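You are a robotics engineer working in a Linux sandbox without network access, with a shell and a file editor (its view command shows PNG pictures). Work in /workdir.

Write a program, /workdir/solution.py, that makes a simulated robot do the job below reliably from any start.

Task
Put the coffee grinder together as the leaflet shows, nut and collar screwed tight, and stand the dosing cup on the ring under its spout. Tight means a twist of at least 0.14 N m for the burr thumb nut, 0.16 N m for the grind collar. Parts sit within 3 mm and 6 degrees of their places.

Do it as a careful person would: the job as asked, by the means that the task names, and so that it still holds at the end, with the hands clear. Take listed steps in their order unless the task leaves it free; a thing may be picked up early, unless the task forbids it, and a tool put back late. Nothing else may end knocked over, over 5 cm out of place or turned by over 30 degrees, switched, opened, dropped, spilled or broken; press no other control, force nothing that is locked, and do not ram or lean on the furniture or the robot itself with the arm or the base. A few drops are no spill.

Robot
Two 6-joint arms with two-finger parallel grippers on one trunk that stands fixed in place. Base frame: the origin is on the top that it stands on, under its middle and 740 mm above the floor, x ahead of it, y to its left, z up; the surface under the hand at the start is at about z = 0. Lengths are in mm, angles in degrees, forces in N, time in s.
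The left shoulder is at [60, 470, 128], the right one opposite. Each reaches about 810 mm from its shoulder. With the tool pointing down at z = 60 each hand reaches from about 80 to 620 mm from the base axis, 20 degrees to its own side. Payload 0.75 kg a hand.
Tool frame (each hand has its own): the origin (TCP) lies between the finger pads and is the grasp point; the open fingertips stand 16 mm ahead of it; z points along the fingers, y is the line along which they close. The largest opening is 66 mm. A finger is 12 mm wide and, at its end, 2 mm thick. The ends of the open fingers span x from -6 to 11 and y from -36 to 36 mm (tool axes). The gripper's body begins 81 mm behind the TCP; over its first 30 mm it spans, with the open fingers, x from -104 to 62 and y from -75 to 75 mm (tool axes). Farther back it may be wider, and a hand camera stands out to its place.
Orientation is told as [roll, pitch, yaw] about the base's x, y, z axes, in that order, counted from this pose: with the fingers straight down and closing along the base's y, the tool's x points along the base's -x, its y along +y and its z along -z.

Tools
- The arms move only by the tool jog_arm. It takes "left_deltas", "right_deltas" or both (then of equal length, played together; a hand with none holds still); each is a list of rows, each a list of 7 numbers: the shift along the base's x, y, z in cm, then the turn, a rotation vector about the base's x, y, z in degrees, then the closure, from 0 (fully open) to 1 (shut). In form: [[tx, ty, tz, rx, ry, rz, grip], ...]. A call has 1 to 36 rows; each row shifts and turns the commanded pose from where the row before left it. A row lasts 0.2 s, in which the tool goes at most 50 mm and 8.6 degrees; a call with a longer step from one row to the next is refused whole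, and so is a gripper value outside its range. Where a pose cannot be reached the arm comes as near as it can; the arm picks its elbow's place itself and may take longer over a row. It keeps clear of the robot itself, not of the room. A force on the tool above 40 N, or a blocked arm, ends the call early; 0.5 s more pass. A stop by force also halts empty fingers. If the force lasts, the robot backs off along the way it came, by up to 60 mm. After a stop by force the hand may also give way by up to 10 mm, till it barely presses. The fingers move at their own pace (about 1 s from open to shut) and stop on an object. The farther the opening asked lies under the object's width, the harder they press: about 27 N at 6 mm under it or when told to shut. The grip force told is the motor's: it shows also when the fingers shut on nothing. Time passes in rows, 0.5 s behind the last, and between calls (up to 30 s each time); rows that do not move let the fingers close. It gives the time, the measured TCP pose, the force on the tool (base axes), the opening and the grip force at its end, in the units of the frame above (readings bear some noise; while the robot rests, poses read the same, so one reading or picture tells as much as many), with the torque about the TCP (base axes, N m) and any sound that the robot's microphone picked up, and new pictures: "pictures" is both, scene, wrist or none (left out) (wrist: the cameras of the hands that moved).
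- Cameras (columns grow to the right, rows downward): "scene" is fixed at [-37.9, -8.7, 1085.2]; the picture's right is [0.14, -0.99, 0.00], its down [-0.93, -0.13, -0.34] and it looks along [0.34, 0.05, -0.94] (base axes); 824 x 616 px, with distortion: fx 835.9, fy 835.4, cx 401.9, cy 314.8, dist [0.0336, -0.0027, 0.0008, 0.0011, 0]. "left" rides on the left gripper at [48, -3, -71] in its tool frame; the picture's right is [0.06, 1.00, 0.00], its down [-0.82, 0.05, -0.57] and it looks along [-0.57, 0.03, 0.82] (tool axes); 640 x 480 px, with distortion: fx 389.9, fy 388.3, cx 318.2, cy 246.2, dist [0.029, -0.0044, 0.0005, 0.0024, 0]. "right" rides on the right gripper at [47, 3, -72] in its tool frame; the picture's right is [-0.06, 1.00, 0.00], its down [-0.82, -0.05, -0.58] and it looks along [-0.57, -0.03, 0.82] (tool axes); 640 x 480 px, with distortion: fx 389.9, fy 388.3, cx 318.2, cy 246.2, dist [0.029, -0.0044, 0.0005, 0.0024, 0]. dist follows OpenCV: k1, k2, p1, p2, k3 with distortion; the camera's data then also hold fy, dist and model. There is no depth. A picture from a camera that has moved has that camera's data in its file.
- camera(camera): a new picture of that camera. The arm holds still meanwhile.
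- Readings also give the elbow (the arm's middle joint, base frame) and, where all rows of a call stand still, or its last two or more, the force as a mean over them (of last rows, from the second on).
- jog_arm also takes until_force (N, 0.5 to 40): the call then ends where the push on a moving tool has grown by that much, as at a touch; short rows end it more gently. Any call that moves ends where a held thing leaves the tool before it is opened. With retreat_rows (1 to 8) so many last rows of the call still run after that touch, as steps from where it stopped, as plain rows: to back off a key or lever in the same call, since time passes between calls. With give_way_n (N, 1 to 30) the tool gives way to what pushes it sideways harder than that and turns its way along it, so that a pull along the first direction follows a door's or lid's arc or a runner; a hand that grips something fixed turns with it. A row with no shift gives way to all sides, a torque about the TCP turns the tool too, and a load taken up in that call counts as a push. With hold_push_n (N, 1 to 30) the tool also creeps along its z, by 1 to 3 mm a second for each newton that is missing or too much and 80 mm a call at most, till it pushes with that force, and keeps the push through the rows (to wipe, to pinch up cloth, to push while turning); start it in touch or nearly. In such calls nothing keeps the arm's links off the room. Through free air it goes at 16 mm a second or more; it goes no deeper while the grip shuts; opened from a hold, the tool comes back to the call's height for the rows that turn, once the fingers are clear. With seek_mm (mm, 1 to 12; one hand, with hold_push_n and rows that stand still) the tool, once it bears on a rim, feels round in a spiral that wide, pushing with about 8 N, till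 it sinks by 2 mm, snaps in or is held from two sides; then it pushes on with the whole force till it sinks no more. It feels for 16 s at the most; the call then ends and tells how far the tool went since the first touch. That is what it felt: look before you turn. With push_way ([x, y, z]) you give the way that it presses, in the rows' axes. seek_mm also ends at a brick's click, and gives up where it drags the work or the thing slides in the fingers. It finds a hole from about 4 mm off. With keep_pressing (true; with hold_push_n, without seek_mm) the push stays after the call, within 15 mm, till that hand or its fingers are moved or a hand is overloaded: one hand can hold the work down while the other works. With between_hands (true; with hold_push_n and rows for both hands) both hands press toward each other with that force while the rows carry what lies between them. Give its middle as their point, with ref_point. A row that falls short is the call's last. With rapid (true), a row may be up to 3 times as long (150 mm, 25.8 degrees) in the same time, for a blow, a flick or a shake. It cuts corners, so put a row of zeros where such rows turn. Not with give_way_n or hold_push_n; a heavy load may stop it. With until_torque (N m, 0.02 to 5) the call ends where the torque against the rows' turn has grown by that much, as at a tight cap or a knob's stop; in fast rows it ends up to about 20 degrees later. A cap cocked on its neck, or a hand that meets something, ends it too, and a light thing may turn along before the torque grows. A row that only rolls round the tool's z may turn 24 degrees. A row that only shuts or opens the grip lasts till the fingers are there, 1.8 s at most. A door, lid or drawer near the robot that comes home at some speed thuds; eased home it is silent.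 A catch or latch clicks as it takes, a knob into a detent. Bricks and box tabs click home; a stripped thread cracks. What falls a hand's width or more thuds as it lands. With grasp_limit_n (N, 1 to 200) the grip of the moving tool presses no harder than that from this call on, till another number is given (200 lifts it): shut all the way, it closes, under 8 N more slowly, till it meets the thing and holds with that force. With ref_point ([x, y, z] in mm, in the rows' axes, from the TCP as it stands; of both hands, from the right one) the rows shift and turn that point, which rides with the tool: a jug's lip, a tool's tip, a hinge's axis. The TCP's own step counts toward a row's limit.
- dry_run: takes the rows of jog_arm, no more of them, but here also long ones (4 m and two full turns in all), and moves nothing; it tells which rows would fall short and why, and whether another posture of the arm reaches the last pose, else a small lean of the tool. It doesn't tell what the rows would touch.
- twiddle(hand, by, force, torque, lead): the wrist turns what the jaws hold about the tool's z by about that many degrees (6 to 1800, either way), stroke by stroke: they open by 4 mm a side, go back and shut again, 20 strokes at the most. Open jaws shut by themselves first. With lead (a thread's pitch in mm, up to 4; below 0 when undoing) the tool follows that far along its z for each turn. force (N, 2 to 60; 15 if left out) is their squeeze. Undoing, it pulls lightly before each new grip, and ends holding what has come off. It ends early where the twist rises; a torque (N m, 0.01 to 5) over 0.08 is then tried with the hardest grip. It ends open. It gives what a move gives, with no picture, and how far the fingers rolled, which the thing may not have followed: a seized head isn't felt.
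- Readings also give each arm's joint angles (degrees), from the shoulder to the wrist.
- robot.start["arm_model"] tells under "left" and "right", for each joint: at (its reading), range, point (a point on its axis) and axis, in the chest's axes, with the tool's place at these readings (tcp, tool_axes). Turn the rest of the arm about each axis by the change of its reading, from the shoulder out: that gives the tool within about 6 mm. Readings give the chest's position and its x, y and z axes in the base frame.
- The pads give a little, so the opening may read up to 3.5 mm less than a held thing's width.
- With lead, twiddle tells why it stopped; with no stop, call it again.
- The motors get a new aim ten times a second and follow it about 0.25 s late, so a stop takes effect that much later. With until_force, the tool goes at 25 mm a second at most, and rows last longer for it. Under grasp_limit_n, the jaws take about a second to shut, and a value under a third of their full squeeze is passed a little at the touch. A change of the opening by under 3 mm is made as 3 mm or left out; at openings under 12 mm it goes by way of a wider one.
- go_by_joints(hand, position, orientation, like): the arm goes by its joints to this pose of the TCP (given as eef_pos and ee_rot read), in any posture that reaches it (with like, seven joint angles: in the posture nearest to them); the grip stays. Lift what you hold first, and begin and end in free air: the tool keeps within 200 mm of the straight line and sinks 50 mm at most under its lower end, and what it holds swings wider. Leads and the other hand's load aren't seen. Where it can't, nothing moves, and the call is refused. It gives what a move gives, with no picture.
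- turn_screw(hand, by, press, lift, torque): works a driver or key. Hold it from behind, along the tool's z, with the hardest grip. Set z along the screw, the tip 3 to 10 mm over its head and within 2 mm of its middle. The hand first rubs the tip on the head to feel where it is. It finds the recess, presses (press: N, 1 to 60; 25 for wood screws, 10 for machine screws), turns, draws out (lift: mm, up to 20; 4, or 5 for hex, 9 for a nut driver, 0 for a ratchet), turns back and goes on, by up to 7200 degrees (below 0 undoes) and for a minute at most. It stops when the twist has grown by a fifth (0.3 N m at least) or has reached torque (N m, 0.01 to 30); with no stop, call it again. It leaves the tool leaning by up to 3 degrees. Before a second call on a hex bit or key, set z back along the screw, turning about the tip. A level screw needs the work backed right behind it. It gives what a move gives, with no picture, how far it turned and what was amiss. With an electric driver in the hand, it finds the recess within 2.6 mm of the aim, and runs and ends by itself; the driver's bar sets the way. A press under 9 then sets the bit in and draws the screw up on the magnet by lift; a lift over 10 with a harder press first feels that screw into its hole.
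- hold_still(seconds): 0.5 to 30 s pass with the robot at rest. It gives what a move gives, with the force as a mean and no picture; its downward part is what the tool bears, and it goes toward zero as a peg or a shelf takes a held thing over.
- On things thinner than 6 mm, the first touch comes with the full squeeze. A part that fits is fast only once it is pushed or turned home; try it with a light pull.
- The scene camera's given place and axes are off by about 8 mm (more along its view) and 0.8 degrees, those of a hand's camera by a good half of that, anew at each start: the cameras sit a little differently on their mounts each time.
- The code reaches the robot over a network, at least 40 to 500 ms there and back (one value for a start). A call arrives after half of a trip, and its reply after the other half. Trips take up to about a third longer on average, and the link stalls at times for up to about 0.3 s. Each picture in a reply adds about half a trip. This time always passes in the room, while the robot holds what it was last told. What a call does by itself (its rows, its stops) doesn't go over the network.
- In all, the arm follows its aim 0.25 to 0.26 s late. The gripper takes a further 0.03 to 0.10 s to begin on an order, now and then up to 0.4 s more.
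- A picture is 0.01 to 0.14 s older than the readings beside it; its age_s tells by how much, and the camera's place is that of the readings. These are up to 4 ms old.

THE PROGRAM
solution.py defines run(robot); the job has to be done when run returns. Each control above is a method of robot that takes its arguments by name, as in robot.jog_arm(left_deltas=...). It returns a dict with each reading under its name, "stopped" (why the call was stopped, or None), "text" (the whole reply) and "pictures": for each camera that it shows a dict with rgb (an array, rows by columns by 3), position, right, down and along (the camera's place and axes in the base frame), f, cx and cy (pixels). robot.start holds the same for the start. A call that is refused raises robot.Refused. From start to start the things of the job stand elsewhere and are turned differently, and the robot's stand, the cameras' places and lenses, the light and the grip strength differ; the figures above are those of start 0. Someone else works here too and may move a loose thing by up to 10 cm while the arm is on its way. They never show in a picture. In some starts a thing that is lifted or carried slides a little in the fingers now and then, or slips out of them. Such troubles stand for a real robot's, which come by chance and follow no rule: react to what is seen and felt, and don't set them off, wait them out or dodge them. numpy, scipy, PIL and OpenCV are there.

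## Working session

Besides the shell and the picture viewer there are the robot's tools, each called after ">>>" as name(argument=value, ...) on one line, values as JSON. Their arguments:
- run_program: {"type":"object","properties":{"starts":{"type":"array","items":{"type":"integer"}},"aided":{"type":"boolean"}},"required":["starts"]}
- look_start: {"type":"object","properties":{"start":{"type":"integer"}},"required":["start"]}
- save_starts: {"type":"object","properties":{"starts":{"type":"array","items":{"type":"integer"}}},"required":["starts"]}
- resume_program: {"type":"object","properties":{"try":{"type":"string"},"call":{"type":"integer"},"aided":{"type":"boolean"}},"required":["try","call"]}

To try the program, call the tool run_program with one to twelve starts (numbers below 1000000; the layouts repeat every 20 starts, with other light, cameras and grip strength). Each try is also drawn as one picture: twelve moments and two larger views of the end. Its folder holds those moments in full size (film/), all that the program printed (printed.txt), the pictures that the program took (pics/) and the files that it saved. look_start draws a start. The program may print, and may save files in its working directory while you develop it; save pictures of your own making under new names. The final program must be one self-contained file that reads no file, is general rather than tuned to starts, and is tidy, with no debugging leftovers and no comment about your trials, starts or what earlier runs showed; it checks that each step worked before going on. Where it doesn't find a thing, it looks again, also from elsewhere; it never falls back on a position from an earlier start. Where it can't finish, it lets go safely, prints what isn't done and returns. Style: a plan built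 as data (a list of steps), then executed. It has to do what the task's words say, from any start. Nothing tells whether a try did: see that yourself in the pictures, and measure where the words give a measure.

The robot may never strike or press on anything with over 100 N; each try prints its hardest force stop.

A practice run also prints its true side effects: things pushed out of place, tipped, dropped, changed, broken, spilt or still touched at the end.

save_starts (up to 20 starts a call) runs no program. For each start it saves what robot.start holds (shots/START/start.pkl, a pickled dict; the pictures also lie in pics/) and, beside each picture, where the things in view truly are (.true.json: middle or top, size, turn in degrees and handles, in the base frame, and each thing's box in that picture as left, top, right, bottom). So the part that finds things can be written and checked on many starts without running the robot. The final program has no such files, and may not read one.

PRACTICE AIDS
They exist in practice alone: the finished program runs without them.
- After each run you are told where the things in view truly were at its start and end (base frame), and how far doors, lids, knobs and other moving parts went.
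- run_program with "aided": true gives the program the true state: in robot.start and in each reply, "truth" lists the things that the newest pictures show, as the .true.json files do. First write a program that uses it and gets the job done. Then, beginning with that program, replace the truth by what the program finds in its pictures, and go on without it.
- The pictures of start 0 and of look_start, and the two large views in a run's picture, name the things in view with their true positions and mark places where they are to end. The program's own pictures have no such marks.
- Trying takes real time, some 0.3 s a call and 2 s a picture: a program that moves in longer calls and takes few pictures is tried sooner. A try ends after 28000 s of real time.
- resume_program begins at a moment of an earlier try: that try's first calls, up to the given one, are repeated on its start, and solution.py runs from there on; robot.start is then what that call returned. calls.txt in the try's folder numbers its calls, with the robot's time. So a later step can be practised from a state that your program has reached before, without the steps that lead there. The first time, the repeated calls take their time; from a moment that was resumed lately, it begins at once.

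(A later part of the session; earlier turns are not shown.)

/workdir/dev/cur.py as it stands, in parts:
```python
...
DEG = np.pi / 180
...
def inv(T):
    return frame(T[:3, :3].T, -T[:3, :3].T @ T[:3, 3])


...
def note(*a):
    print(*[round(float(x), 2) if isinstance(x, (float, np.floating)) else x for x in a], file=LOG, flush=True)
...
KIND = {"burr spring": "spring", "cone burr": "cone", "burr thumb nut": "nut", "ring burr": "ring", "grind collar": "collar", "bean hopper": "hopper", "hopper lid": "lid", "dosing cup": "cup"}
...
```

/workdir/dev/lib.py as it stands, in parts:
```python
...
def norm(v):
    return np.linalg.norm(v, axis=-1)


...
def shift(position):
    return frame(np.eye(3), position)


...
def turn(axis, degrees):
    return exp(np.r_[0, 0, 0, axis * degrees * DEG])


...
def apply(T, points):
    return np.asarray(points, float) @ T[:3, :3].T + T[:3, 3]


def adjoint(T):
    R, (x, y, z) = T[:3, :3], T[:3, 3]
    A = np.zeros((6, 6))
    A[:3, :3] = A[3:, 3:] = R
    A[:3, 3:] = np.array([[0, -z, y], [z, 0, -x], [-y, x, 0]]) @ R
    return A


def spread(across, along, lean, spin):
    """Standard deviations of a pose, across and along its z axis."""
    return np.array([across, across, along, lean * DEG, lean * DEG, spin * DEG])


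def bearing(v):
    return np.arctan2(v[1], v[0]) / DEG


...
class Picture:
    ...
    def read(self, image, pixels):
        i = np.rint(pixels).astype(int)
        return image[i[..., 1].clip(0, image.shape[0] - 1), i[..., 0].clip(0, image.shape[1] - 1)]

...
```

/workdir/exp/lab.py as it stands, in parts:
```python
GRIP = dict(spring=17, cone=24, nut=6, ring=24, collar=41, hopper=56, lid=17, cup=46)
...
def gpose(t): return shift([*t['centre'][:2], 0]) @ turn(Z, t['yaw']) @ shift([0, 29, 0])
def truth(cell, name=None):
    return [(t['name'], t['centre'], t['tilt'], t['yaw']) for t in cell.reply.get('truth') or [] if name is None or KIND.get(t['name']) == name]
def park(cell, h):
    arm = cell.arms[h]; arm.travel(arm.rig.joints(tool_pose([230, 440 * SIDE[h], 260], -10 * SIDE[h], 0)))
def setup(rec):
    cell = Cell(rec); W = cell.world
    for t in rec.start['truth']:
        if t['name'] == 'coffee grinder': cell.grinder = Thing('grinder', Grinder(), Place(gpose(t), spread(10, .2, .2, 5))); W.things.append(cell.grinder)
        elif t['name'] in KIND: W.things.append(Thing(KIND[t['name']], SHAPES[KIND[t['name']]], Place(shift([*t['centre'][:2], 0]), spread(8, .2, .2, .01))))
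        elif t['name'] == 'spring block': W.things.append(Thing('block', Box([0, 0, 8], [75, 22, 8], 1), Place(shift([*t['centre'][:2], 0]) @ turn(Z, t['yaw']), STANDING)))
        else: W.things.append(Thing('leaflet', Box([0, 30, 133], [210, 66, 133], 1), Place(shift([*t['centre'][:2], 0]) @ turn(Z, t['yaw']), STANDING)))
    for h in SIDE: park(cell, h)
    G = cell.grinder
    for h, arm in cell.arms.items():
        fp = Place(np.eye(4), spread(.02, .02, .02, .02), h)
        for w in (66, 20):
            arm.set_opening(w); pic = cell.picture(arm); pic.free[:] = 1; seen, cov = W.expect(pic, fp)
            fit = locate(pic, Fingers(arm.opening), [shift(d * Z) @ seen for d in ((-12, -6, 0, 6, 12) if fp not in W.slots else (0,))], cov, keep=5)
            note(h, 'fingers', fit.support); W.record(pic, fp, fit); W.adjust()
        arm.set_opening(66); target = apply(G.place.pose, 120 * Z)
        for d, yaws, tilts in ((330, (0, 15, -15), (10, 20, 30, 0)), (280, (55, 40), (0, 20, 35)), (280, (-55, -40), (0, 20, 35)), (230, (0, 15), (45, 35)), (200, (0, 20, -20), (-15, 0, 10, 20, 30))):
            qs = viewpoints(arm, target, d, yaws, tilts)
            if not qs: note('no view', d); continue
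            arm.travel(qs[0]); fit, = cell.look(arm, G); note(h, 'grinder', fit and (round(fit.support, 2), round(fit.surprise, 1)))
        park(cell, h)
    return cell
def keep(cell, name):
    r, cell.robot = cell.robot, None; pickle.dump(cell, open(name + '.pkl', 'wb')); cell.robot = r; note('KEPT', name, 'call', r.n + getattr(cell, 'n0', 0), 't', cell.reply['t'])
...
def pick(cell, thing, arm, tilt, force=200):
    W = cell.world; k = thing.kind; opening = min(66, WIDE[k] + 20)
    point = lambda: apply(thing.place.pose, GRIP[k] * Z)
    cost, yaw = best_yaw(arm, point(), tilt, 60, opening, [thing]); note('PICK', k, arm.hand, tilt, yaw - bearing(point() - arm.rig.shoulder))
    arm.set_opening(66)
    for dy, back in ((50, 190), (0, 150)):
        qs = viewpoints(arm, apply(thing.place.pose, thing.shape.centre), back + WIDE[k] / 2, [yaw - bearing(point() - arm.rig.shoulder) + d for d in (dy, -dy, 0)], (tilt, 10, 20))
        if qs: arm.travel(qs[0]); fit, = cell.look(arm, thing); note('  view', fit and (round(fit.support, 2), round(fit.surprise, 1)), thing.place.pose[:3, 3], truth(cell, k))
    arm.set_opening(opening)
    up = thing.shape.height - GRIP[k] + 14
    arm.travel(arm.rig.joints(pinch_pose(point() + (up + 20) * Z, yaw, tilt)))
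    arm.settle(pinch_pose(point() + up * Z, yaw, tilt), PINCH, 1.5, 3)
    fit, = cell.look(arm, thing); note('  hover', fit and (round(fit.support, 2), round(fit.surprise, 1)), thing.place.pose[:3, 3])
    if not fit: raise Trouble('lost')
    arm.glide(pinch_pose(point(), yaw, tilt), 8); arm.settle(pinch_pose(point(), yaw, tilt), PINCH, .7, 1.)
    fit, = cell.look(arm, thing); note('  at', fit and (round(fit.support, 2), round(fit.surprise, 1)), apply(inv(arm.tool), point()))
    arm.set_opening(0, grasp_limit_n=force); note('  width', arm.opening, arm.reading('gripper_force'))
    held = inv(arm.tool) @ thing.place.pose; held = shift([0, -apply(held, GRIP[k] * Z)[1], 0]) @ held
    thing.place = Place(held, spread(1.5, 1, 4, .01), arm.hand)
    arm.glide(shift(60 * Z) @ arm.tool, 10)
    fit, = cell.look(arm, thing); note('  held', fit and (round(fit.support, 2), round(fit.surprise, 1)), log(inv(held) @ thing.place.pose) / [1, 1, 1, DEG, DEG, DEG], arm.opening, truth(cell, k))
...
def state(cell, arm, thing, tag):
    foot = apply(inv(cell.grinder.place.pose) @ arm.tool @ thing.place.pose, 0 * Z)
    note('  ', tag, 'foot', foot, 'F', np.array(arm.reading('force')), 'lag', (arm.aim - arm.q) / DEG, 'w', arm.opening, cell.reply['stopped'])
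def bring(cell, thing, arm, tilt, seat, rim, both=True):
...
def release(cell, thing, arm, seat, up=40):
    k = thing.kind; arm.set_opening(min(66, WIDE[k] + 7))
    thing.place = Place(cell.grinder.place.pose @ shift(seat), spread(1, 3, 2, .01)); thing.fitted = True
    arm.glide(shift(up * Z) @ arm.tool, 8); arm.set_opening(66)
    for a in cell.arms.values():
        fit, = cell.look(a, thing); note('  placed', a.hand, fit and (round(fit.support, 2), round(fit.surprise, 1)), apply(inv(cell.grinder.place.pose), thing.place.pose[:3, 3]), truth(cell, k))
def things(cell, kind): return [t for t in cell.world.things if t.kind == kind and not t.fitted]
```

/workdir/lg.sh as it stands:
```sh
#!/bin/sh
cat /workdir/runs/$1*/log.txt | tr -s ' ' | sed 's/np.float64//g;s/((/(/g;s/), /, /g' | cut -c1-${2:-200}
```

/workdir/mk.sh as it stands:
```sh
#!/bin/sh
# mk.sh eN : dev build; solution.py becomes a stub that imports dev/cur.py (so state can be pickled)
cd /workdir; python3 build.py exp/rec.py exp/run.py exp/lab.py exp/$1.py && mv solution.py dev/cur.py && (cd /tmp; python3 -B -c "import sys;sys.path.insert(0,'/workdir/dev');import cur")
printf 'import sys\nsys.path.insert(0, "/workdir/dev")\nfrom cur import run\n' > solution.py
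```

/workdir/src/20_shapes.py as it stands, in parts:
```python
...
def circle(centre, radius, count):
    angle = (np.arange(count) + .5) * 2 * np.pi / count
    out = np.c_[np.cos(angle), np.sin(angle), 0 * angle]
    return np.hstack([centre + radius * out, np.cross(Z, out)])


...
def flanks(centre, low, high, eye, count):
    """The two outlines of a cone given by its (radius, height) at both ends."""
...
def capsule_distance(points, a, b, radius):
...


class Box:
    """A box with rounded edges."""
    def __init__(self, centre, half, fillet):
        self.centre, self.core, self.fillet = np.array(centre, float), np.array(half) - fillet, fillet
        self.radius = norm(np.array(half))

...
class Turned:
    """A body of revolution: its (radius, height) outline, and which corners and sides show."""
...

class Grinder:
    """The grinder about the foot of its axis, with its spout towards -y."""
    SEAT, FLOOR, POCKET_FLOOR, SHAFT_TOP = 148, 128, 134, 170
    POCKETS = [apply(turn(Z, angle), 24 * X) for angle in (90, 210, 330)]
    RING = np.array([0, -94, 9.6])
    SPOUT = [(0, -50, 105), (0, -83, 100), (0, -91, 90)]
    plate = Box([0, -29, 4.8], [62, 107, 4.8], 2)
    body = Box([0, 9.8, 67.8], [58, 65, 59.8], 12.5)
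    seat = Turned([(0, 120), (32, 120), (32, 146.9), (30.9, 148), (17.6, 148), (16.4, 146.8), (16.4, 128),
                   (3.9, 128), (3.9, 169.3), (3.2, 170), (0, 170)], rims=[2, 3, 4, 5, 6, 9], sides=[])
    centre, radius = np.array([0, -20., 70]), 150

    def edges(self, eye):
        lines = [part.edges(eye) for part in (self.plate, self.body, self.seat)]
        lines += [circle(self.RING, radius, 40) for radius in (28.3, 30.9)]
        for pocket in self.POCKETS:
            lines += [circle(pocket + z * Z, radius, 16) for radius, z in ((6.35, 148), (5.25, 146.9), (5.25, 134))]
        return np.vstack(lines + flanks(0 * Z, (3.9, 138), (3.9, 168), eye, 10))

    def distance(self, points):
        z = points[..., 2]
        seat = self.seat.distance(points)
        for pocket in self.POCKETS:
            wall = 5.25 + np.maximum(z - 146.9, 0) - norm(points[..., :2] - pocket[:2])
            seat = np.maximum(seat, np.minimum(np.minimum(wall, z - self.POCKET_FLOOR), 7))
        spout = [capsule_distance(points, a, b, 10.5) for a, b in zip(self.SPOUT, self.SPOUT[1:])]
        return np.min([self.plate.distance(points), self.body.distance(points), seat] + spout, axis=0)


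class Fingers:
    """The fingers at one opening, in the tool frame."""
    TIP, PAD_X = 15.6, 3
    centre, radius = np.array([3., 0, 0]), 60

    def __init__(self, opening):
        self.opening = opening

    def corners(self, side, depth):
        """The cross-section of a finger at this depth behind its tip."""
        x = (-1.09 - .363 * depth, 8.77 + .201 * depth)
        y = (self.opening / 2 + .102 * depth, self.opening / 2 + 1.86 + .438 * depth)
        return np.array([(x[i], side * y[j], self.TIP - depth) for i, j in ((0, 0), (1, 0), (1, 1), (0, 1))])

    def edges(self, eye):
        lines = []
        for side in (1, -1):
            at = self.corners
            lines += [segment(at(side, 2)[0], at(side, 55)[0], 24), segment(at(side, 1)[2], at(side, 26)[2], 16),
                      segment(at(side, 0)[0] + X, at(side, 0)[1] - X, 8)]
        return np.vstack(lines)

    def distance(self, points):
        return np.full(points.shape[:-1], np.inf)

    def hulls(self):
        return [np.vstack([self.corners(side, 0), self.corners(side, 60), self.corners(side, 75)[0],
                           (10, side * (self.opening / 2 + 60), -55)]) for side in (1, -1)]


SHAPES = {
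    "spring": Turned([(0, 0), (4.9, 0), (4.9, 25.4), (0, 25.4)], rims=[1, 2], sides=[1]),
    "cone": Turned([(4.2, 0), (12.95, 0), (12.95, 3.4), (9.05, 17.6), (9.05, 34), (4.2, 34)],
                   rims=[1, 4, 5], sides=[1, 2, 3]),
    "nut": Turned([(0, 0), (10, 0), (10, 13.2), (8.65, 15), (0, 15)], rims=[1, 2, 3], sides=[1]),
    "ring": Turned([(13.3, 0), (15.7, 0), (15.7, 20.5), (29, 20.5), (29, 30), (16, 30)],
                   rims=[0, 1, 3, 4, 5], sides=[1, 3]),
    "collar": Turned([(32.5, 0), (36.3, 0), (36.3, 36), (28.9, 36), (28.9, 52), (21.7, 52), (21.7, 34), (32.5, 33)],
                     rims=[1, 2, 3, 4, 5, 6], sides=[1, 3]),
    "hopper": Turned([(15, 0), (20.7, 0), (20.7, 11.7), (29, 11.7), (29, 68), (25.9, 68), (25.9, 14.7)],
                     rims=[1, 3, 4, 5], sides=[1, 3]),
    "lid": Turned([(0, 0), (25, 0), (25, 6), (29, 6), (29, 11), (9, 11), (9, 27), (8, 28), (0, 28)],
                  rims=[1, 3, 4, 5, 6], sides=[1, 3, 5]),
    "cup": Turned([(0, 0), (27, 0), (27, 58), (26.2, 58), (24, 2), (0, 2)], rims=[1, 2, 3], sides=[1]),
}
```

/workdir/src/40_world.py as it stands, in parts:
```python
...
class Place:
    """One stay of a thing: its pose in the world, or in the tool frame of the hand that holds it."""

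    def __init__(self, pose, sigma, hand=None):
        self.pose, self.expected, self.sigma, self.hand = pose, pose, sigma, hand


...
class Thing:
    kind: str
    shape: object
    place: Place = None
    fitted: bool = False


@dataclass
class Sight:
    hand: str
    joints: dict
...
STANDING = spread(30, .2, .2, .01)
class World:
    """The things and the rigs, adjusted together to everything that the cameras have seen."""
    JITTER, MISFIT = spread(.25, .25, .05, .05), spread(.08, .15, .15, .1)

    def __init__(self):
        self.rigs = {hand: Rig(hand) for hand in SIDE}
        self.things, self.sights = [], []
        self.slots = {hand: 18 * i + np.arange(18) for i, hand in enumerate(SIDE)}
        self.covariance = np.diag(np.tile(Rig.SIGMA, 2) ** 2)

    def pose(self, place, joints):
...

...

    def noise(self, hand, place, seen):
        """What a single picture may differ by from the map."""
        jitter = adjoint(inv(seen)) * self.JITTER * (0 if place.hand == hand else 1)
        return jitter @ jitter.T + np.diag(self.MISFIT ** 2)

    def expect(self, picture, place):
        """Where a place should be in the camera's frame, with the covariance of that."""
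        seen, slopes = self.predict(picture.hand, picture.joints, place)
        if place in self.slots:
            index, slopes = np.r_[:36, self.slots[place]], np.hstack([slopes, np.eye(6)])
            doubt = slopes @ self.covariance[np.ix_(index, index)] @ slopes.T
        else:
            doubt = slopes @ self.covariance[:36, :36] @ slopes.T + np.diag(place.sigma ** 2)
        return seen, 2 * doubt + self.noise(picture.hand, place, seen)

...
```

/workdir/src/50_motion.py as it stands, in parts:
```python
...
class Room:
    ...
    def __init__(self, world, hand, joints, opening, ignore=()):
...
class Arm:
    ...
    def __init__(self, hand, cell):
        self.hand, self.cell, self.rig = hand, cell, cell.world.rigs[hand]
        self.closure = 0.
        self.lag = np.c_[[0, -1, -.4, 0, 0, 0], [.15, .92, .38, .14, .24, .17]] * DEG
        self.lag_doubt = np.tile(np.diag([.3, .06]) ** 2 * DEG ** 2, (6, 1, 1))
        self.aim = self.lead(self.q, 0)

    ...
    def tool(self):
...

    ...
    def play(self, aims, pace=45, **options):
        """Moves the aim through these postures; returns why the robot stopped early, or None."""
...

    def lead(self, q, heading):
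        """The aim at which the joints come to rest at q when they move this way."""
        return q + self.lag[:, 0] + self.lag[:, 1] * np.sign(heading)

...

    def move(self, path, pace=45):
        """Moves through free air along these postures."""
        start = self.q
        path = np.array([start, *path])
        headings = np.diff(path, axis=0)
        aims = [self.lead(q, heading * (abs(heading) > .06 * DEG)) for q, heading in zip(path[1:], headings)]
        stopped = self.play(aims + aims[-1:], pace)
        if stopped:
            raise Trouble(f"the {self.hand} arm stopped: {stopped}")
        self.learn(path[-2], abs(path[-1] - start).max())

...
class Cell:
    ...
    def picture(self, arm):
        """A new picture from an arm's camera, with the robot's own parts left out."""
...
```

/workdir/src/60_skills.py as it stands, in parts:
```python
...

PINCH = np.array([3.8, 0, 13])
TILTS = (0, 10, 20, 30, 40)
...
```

```bash
cd /workdir; python3 - <<'E'
p='/workdir/src/20_shapes.py';s=open(p).read()
a=s.index('class Grinder:');b=s.index('class Fingers:')
s=s[:a]+'''class Coil(Turned):
    """A spring. Only its outline counts, since its turns would pass for rims."""

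    def edges(self, eye):
        lines = flanks(0 * Z, (self.widest, 1), (self.widest, self.height - 1), eye, 12)
        for z, way in ((0, -1), (self.height, 1)):
            rim = circle(z * Z, self.widest, 20)
            facing = ((eye - rim[:, :3]) * rim[:, :3] * (1, 1, 0)).sum(1) > 0
            lines.append(rim[facing != ((eye[2] - z) * way > 0)])
        return np.vstack(lines)


class Grinder:
    """The grinder about the foot of its axis, with its spout towards -y."""
    SEAT, FLOOR, POCKET_FLOOR, SHAFT_TOP = 146.1, 126.9, 133.1, 169.3
    POCKETS = [apply(turn(Z, angle), 24 * X) for angle in (90, 210, 330)]
    RING = np.array([0, -93.3, 10.3])
    SPOUT = [(0, -50, 104), (0, -83, 99), (0, -91, 89)]
    plate = Box([0, -28.6, 5.5], [61.1, 106.3, 4.8], 2)
    body = Box([0, 9.8, 68], [57.7, 64.5, 59], 12.2)
    seat = Turned([(0, 120), (31.9, 120), (31.9, SEAT), (16.55, SEAT), (16.55, FLOOR), (3.85, FLOOR),
                   (3.85, SHAFT_TOP - .6), (3.2, SHAFT_TOP), (0, SHAFT_TOP)], rims=[2, 3, 4, 6], sides=[])
    centre, radius, widest = np.array([0, -20., 70]), 150, 60

    def edges(self, eye):
        lines = [part.edges(eye) for part in (self.plate, self.body, self.seat)]
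        lines += [circle(self.RING, radius, 40) for radius in (27.95, 30.85)]
        for pocket in self.POCKETS:
            lines += [circle(pocket + z * Z, 5.2, 20) for z in (self.SEAT, self.POCKET_FLOOR)]
        return np.vstack(lines + flanks(0 * Z, (3.85, 136), (3.85, 167), eye, 10))

    def distance(self, points):
        seat, depth = self.seat.distance(points), points[..., 2] - self.POCKET_FLOOR
        for pocket in self.POCKETS:
            seat = np.maximum(seat, np.minimum(5.2 - norm(points[..., :2] - pocket[:2]), depth))
        spout = [capsule_distance(points, a, b, 10.5) for a, b in zip(self.SPOUT, self.SPOUT[1:])]
        return np.min([self.plate.distance(points), self.body.distance(points), seat] + spout, axis=0)


'''+s[b:]
s=s.replace("TIP, PAD_X = 15.6, 3","TIP = 16.4").replace("x = (-1.09 - .363 * depth, 8.77 + .201 * depth)","x = (-1.5 - .366 * depth, 8.25 + .201 * depth)").replace("self.opening / 2 + .102 * depth, self.opening / 2 + 1.86 + .438 * depth","self.opening / 2 - .08 + .102 * depth, self.opening / 2 + 2.02 + .438 * depth")
s=s.replace("centre, radius = np.array([3., 0, 0]), 60","centre, radius, widest = np.array([3., 0, 0]), 60, 60")
s=s[:s.index('SHAPES = {')]+'''SHAPES = {
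    "spring": Coil([(0, 0), (4.6, 0), (4.6, 25.8), (0, 25.8)], rims=[], sides=[]),
    "cone": Turned([(4, 0), (12.6, 0), (12.6, 4.7), (8.85, 18.3), (8.85, 34), (4, 34)],
                   rims=[1, 4, 5], sides=[1, 2, 3]),
    "nut": Turned([(0, .5), (9.95, .5), (9.95, 13.4), (8.6, 15.1), (0, 15.1)], rims=[1, 2, 3], sides=[1]),
    "ring": Turned([(12.6, .5), (16, .5), (16, 20.2), (28.7, 20.2), (28.7, 29.7), (15.8, 29.7)],
                   rims=[0, 1, 3, 4, 5], sides=[1, 3]),
    "collar": Turned([(32.5, 0), (36.1, 0), (36.1, 35.5), (28.75, 35.5), (28.75, 51.6), (21.65, 51.6),
                      (21.65, 33.5), (32.5, 32.5)], rims=[1, 2, 3, 4, 5, 6], sides=[1, 3]),
    "hopper": Turned([(15, .5), (20.8, .5), (20.8, 12.1), (28.75, 12.1), (28.75, 67.9), (25.7, 67.9), (25.7, 15)],
                     rims=[1, 3, 4, 5], sides=[1, 3]),
    "lid": Turned([(0, .5), (25.2, .5), (25.2, 7.3), (29, 7.3), (29, 10.2), (8.85, 10.2), (8.85, 25.8), (7, 28), (0, 28)],
                  rims=[1, 3, 4, 5, 6, 7], sides=[1, 5]),
    "cup": Turned([(0, .3), (27, .3), (26.8, 57.7), (26, 57.7), (24, 2), (0, 2)], rims=[1, 2], sides=[1]),
}
'''
s=s.replace("self.radius = norm(np.array(half))","self.radius, self.widest = norm(np.array(half)), max(half)")
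open(p,'w').write(s)
p='/workdir/src/40_world.py';s=open(p).read()
a=s.index('    def noise(');b=s.index('    def expect(')
s=s[:a]+'''    def noise(self, hand, place, seen):
        """What a single picture may differ by from the map, through the readings and the shape's flaws."""
        shape = place.shape
        flaw = .35 if isinstance(shape, Coil) else .12
        sizing = np.r_[shape.centre - inv(seen)[:3, 3], 0, 0, 0] * flaw / shape.widest
        jitter = adjoint(inv(seen)) * self.JITTER * (place.hand != hand)
        misfit = adjoint(shift(shape.centre)) * spread(flaw / 1.5, flaw * 2, 70 * flaw / shape.radius, .1)
        return np.outer(sizing, sizing) + jitter @ jitter.T + misfit @ misfit.T

'''+s[b:]
s=s.replace("JITTER, MISFIT = spread(.25, .25, .05, .05), spread(.08, .15, .15, .1)","JITTER = spread(.25, .25, .05, .05)")
s=s.replace('''    def __init__(self, pose, sigma, hand=None):
        self.pose, self.expected, self.sigma, self.hand = pose, pose, sigma, hand
''','''    def __init__(self, shape, pose, sigma, hand=None):
        self.shape, self.pose, self.expected, self.sigma, self.hand = shape, pose, pose, sigma, hand
''')
s=s.replace('''    fitted: bool = False
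''','''    fitted: bool = False

    def put(self, pose, sigma, hand=None):
        self.place = Place(self.shape, pose, sigma, hand)
        return self
''')
open(p,'w').write(s)
p='/workdir/src/50_motion.py';s=open(p).read()
s=s.replace('''        self.lag = np.c_[[0, -1, -.4, 0, 0, 0], [.15, .92, .38, .14, .24, .17]] * DEG''','''        self.lag = np.c_[[0, -.15, -.4, 0, 0, 0], [.15, .53, .38, .14, .24, .17]] * DEG''')
a=s.index('    def lead(');b=s.index('    def move(')
s=s[:a]+'''    def lag_at(self, q):
        """Each joint's sag and its slack to either side; the shoulder's grow with the arm's weight on it."""
        lag = self.lag.copy()
        lag[1] += (6.7 * np.sin(q[1] + .2) + 4 * np.sin(q[1] + q[2])) * np.array([-.15, .07]) * DEG
        return lag

    def lead(self, q, heading):
        """The aim at which the joints come to rest at q when they move this way."""
        sag, slack = self.lag_at(q).T
        return q + sag + slack * np.sign(heading)

    def learn(self, before, travelled):
        q = self.q
        for joint, (moved, miss) in enumerate(zip(q - before, self.aim - self.lead(q, q - before))):
            doubt = self.lag_doubt[joint]
            doubt[0, 0] += (.005 * travelled) ** 2 + (.07 * DEG) ** 2
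            if abs(moved) > .5 * DEG:
                way = np.array([1, np.sign(moved)])
                gain = doubt @ way / (way @ doubt @ way + (.2 * DEG) ** 2)
                self.lag[joint] += gain * miss
                doubt -= np.outer(gain, way @ doubt)
        off, slack = self.aim - self.lead(q, 0), self.lag_at(q)[:, 1] + .1 * DEG
        self.lag[:, 0] += off - np.clip(off, -slack, slack)

'''+s[b:]
open(p,'w').write(s)
p='/workdir/src/60_skills.py';s=open(p).read();s=s.replace("[3.8, 0, 13]","[3, 0, 13.5]");open(p,'w').write(s)
import re
p='/workdir/exp/lab.py';s=open(p).read()
s=s.replace("Thing('grinder', Grinder(), Place(gpose(t), spread(10, .2, .2, 5)))","Thing('grinder', Grinder()).put(gpose(t), spread(10, .2, .2, 5))")
s=s.replace("SHAPES[KIND[t['name']]], Place(shift([*t['centre'][:2], 0]), spread(8, .2, .2, .01))))","SHAPES[KIND[t['name']]]).put(shift([*t['centre'][:2], 0]), spread(8, .2, .2, .01)))")
s=s.replace("1), Place(shift([*t['centre'][:2], 0]) @ turn(Z, t['yaw']), STANDING)))","1)).put(shift([*t['centre'][:2], 0]) @ turn(Z, t['yaw']), STANDING))")
s=s.replace("fp = Place(np.eye(4)","fp = Place(Fingers(0), np.eye(4)")
s=s.replace("""    held = inv(arm.tool) @ thing.place.pose; held = shift([0, -apply(held, GRIP[k] * Z)[1], 0]) @ held
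    thing.place = Place(held, spread(1.5, 1, 4, .01), arm.hand)""","""    held = inv(arm.tool) @ thing.place.pose @ turn(Z, bearing(arm.tool[:3, 1]) - 90 - bearing(thing.place.pose[:3, 0])); held = shift([0, -apply(held, GRIP[k] * Z)[1], 0]) @ held
    thing.put(held, np.array([.6, .25, .7, .6 * DEG, 1 * DEG, 1e-4]), arm.hand)""")
s=s.replace("thing.place = Place(cell.grinder.place.pose @ shift(seat), spread(1, 3, 2, .01))","thing.put(cell.grinder.place.pose @ shift(seat), spread(1, 3, 2, .01))")
s=s.replace("""def truth(cell, name=None):
    return [(t['name'], t['centre'], t['tilt'], t['yaw']) for t in cell.reply.get('truth') or [] if name is None or KIND.get(t['name']) == name]""","""def truth(cell, thing):
    c = apply(cell.world.pose(thing.place, cell.joints), thing.shape.centre); T = [t for t in cell.reply.get('truth') or [] if KIND.get(t['name']) == thing.kind]
    if not T: return 'unseen'
    t = min(T, key=lambda t: norm(c - t['centre'])); g = [t for t in cell.robot.start['truth'] + cell.reply['truth'] if t['name'] == 'coffee grinder']
    rel = apply(inv(gpose(g[-1])), t['centre']) if g else c * 0
    return 'T: est-true %s tilt %s inG %s' % ((c - t['centre']).round(1), t['tilt'], rel.round(1) if norm(rel[:2]) < 100 else '')""")
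s=s.replace("truth(cell, k)","truth(cell, thing)")
s+='''
def tail(cell): return [l for l in cell.reply['text'].split('\\n') if not l.startswith(('left', 'right', 'chest', 't:'))]
def seek(cell, thing, arm, width=5, push=8, rows=10, **kw):
    t = cell.reply['t']; arm.play([arm.aim] * rows, hold_push_n=push, seek_mm=width, push_way=[0, 0, -1], **kw); note('  SEEK', cell.reply['t'] - t, tail(cell), [k for k in cell.reply if not k.startswith(('left', 'right', 'chest'))])
    arm.aim = arm.lead(arm.q, 0); state(cell, arm, thing, 'seek')
'''
open(p,'w').write(s)
E
cat > exp/e3.py <<'E'
def go(rec):
    cell = setup(rec); keep(cell, 'cal'); arm = cell.arms['left']; G = cell.grinder
    for p, tilt, off in zip(Grinder.POCKETS, (20, 20, 30), (0, 1.5, -3)):
        t = things(cell, 'spring')[0]; pick(cell, t, arm, tilt); seat = p + 133 * Z
        yaw, at = bring(cell, t, arm, tilt, seat + off * X, 146); keep(cell, 'hover%d' % abs(off)); seek(cell, t, arm)
        for a in cell.arms.values(): cell.picture(a); note(truth(cell, t))
        release(cell, t, arm, seat); park(cell, 'right')
    keep(cell, 'springs')
    t = things(cell, 'cone')[0]; pick(cell, t, arm, 20); seat = 127 * Z
    yaw, at = bring(cell, t, arm, 20, seat + 2 * X, 170); seek(cell, t, arm)
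    for a in cell.arms.values(): cell.picture(a); note(truth(cell, t))
    release(cell, t, arm, seat); park(cell, 'right'); keep(cell, 'cone')
E
./mk.sh e3
```

```text
(no output)
```

>>> run_program(starts=[0], aided=true)

```text
start 0: the program ran to its end; ended at 242 s after 147 calls; force stops 0; side effects: none; picture: runs/011_start0/film.png
truly, at the start (base frame, mm): coffee grinder middle [281.0, -39.0, 85.0], turned -88.0 degrees; burr spring middle [383.0, 88.0, 13.0], turned 110.0 degrees; burr spring middle [274.0, 100.0, 13.0], turned 157.0 degrees; burr spring middle [310.0, 175.0, 13.0], turned 147.0 degrees; cone burr middle [140.0, 113.0, 17.0], turned 33.0 degrees; ring burr middle [229.0, 424.0, 15.0], turned -87.0 degrees; bean hopper middle [499.0, -72.0, 34.0], turned 159.0 degrees; hopper lid middle [399.0, -363.0, 14.0], turned 127.0 degrees; dosing cup middle [483.0, -216.0, 29.0], turned 134.0 degrees; burr thumb nut middle [245.0, 135.0, 8.0], turned -128.0 degrees; grind collar middle [274.0, -246.0, 26.0], turned -84.0 degrees; spring block middle [370.0, 225.0, 8.0], turned -90.0 degrees; grinder leaflet middle [567.0, 273.0, 133.0], turned -100.0 degrees
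truly, at the end (base frame, mm): coffee grinder middle [282.0, -39.0, 85.0], turned -88.0 degrees; burr spring middle [334.0, -37.0, 146.0], turned 99.0 degrees; burr spring middle [297.0, -18.0, 146.0], turned 151.0 degrees; burr spring middle [298.0, -59.0, 146.0], turned 36.0 degrees; cone burr middle [211.0, 136.0, 17.0], turned 32.0 degrees; ring burr middle [229.0, 424.0, 15.0], turned -87.0 degrees; bean hopper middle [499.0, -72.0, 34.0], turned 159.0 degrees; hopper lid middle [399.0, -363.0, 14.0], turned 127.0 degrees; dosing cup middle [483.0, -216.0, 29.0], turned 134.0 degrees; burr thumb nut middle [245.0, 135.0, 8.0], turned -128.0 degrees; grind collar middle [274.0, -246.0, 26.0], turned -84.0 degrees; spring block middle [370.0, 225.0, 8.0], turned -90.0 degrees; grinder leaflet middle [567.0, 273.0, 133.0], turned -100.0 degrees
all last):
  File "/workdir/dev/cur.py", line 975, in run
    go(rec)
    ~~^^^^^
  File "/workdir/dev/cur.py", line 1091, in go
    t = things(cell, 'cone')[0]; pick(cell, t, arm, 20); seat = 127 * Z
                                 ~~~~^^^^^^^^^^^^^^^^^^
  File "/workdir/dev/cur.py", line 1032, in pick
    if not fit: raise Trouble('lost')
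                ^^^^^^^^^^^^^^^^^^^^^
cur.Trouble: lost
```

```bash
cd /workdir; ./lg.sh 011 400| tail -n +15
```

```text
KEPT cal call 32 t 56.6
PICK spring left 20 -30.0
 view (0.8, 3.4) [383.81 90.12 -0. ] T: est-true [ 0.8 2.1 -0.1] tilt 0 inG 
 view (0.8, 3.5) [383.15 90.31 0.01] T: est-true [ 0.1 2.3 -0.1] tilt 0 inG 
 settle 1 [ 0.66 -1.06 0.27]
 hover (0.8, 2.2) [383.09 90.28 0.01]
 settle 1 [ 0.06 0.59 -0.91]
 at (0.76, 5.5) [ 2.4 -0.39 13.04]
 width 8.7 26.8
 held (0.76, 2.8) [ 0.14 -0.09 0.04 -0.17 0.26 0. ] 8.7 T: est-true [-0.5 1.7 -0.3] tilt 0 inG 
BRING spring -30.0
 settle 1 [ 0.01 0.48 -1.02]
 look left [(0.74, 1.1, 149, (0.66, 2.2, 24)] [-0.39 0.02 -0.42 -0.04 -0.15 0. ] T: est-true [ 1.4 2.2 -0.5] tilt 0 inG [ -0.2 23. 165. ]
 look right [(0.76, 1.0, 259, (0.85, 1.2, 17)] [-0.08 0.03 0.07 0.07 0.06 -0. ] T: est-true [ 1.5 2.3 -0.3] tilt 0 inG [ -0.2 23. 165. ]
 settle 4 [-0.31 0.21 0.57]
KEPT hover0 call 57 t 92.8
 SEEK 5.5 ['the left tool went since the first touch: [-0.1, 0.4, -11.2]', 'stopped in row 10 (left hand): it sank and bears again, or is held from two sides; the commanded pose is now the measured one'] ['stopped', 'text', 't', 'truth', 'pictures', 'arm_model', 'the left tool went since the first touch', 'stopped in row 10 (left hand)']
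 seek foot [ -0.43 24.3 134.56] F [ 6.9 -10.7 10.1] lag [ 0.16 -1.45 -1.01 -0.49 0.51 0.1 ] w 8.7 stopped in row 10 (left hand): it sank and bears again, or is held from two sides; the commanded pose is now the measured one
T: est-true [ 0.8 1.4 -0.6] tilt 1 inG [ -0.1 24. 148. ]
T: est-true [ 0.8 1.4 -0.6] tilt 1 inG [ -0.1 24. 148. ]
 placed left (0.83, 0.6) [ -0.26 24.6 132.55] T: est-true [ 0.6 1.3 -0.6] tilt 0 inG [ -0.1 24. 146. ]
 placed right (0.84, 1.5) [ -0.25 24.58 131.97] T: est-true [ 0.5 1.2 -1.2] tilt 0 inG [ -0.1 24. 146. ]
PICK spring left 20 0.0
 view (0.79, 3.0) [273.63 100.09 -0. ] T: est-true [-0.4 0.1 -0.1] tilt 0 inG 
 view (0.71, 2.4) [273.36 100.2 -0.01] T: est-true [-0.7 0.2 -0.1] tilt 0 inG 
 settle 1 [-0.41 -0.42 -0.08]
 hover (0.82, 2.3) [273.66 100.29 -0.02]
 settle 1 [-0.42 -0.36 0.01]
 at (0.71, 1.9) [ 3.68 0.33 13.66]
 width 8.7 27.3
 held (0.75, 2.4) [ 0.4 -0.14 0.46 0.29 0.28 -0. ] 8.7 T: est-true [-0.2 0.4 0.2] tilt 0 inG 
BRING spring 0.02
 settle 2 [ 0.24 -0.38 2. ]
 look left [(0.75, 1.5, 107, (0.69, 5.8, 22)] [ 0.26 -0.1 0.51 0.45 -0.06 -0. ] T: est-true [ 0.6 -0.3 -0.3] tilt 1 inG [-19.5 -13.3 169. ]
 look right [(0.76, 1.2, 262, (0.89, 1.5, 17)] [-0.29 -0.03 0.19 0.11 -0.09 0. ] T: est-true [ 0.2 -0.1 0.5] tilt 1 inG [-19.5 -13.3 169. ]
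 settle 1 [ 0.05 -0.32 -0.91]
KEPT hover1 call 89 t 145.1
 SEEK 4.7 ['the left tool went since the first touch: [-0.1, 0.6, -10.5]', 'stopped in row 10 (left hand): it sank and bears again, or is held from two sides; the commanded pose is now the measured one'] ['stopped', 'text', 't', 'truth', 'pictures', 'arm_model', 'the left tool went since the first touch', 'stopped in row 10 (left hand)']
 seek foot [-19.8 -12.12 135.37] F [ 0.7 -1.1 4.4] lag [ 0.3 -1.44 -1.51 -0.42 0.78 0.26] w 8.7 stopped in row 10 (left hand): it sank and bears again, or is held from two sides; the commanded pose is now the measured one
T: est-true [-0.2 0.7 0.3] tilt 2 inG [-20.5 -13.3 148. ]
T: est-true [-0.2 0.7 0.3] tilt 2 inG [-20.5 -13.3 148. ]
 placed left (0.76, 0.8) [-21.03 -11.88 132.14] T: est-true [ 0. 1.3 -0.9] tilt 0 inG [-20.5 -13.3 146. ]
 placed right (0.82, 1.1) [-21.56 -12.09 132.5 ] T: est-true [ 0. 1.3 -0.6] tilt 0 inG [-20.5 -13.3 146. ]
PICK spring left 30 45.0
 view (0.72, 2.8) [309.35 175.91 -0. ] T: est-true [-0.7 0.9 -0.1] tilt 0 inG 
 settle 2 [-1.1 0.32 -0.85]
 hover (0.7, 2.0) [309.67 176.19 0.01]
 settle 3 [ 0.11 0.1 -0.74]
 at (0.72, 1.0) [ 2.5 -0.29 12.91]
 width 8.7 26.7
 held (0.77, 1.5) [-0.14 -0.16 -0.25 0.27 -0.41 0. ] 8.7 T: est-true [-0.1 0.1 -0.2] tilt 0 inG 
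BRING spring -44.97
 settle 2 [0.59 0.56 0.97]
 look left [(0.69, 1.1, 123, (0.79, 2.4, 22)] [ 0.05 -0.03 0.01 -0.21 0.07 -0. ] T: est-true [ 0.4 -0.6 -0.9] tilt 2 inG [ 16.6 -12.6 168. ]
 look right [(0.8, 0.8, 278, None] [ 0. 0. 0. -0.01 0.01 0. ] T: est-true [ 0.5 -0.7 -0.8] tilt 2 inG [ 16.6 -12.6 168. ]
 settle 8 [ 0.25 -0.09 -0.47]
KEPT hover3 call 129 t 209.1
 SEEK 3.4 ['the left tool went since the first touch: [-1.3, -1.4, -9.4]', 'stopped in row 10 (left hand): it sank and bears again, or is held from two sides; the commanded pose is now the measured one'] ['stopped', 'text', 't', 'truth', 'pictures', 'arm_model', 'the left tool went since the first touch', 'stopped in row 10 (left hand)']
 seek foot [ 21.86 -13.17 136.72] F [ 3. -3.6 2.2] lag [ 0.37 -1.13 -2.54 -0.98 1.71 -0.16] w 8.7 stopped in row 10 (left hand): it sank and bears again, or is held from two sides; the commanded pose is now the measured one
T: est-true [-0.3 -0.7 -1.3] tilt 1 inG [ 20.5 -13.7 151. ]
T: est-true [-0.3 -0.6 -1.4] tilt 1 inG [ 20.5 -13.7 151. ]
 placed left (0.76, 1.0) [ 20.61 -12.04 131.91] T: est-true [ 1.2 0.1 -1.2] tilt 0 inG [ 20.5 -13.7 146. ]
 placed right (0.77, 1.2) [ 20.75 -12.07 131.77] T: est-true [ 1. 0.2 -1.3] tilt 0 inG [ 20.5 -13.7 146. ]
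KEPT springs call 138 t 224.3
PICK cone left 20 0.0
 view (0.86, 0.5) [140.15 112.59 0.01] T: est-true [ 0.1 -0.4 0. ] tilt 0 inG 
 view (0.85, 1.7) [139.25 112.78 0.07] T: est-true [-0.8 -0.2 0.1] tilt 0 inG 
 settle 1 [-1.23 0.7 -1.4 ]
 hover None [139.2 112.73 0.08]
Traceback (most recent call last):
 File "/workdir/dev/cur.py", line 975, in run
 go(rec)
 ~~^^^^^
 File "/workdir/dev/cur.py", line 1091, in go
 t = things(cell, 'cone')[0]; pick(cell, t, arm, 20); seat = 127 * Z
 ~~~~^^^^^^^^^^^^^^^^^^
 File "/workdir/dev/cur.py", line 1032, in pick
 if not fit: raise Trouble('lost')
 ^^^^^^^^^^^^^^^^^^^^^
cur.Trouble: lost

real 245.97 calls 147
```

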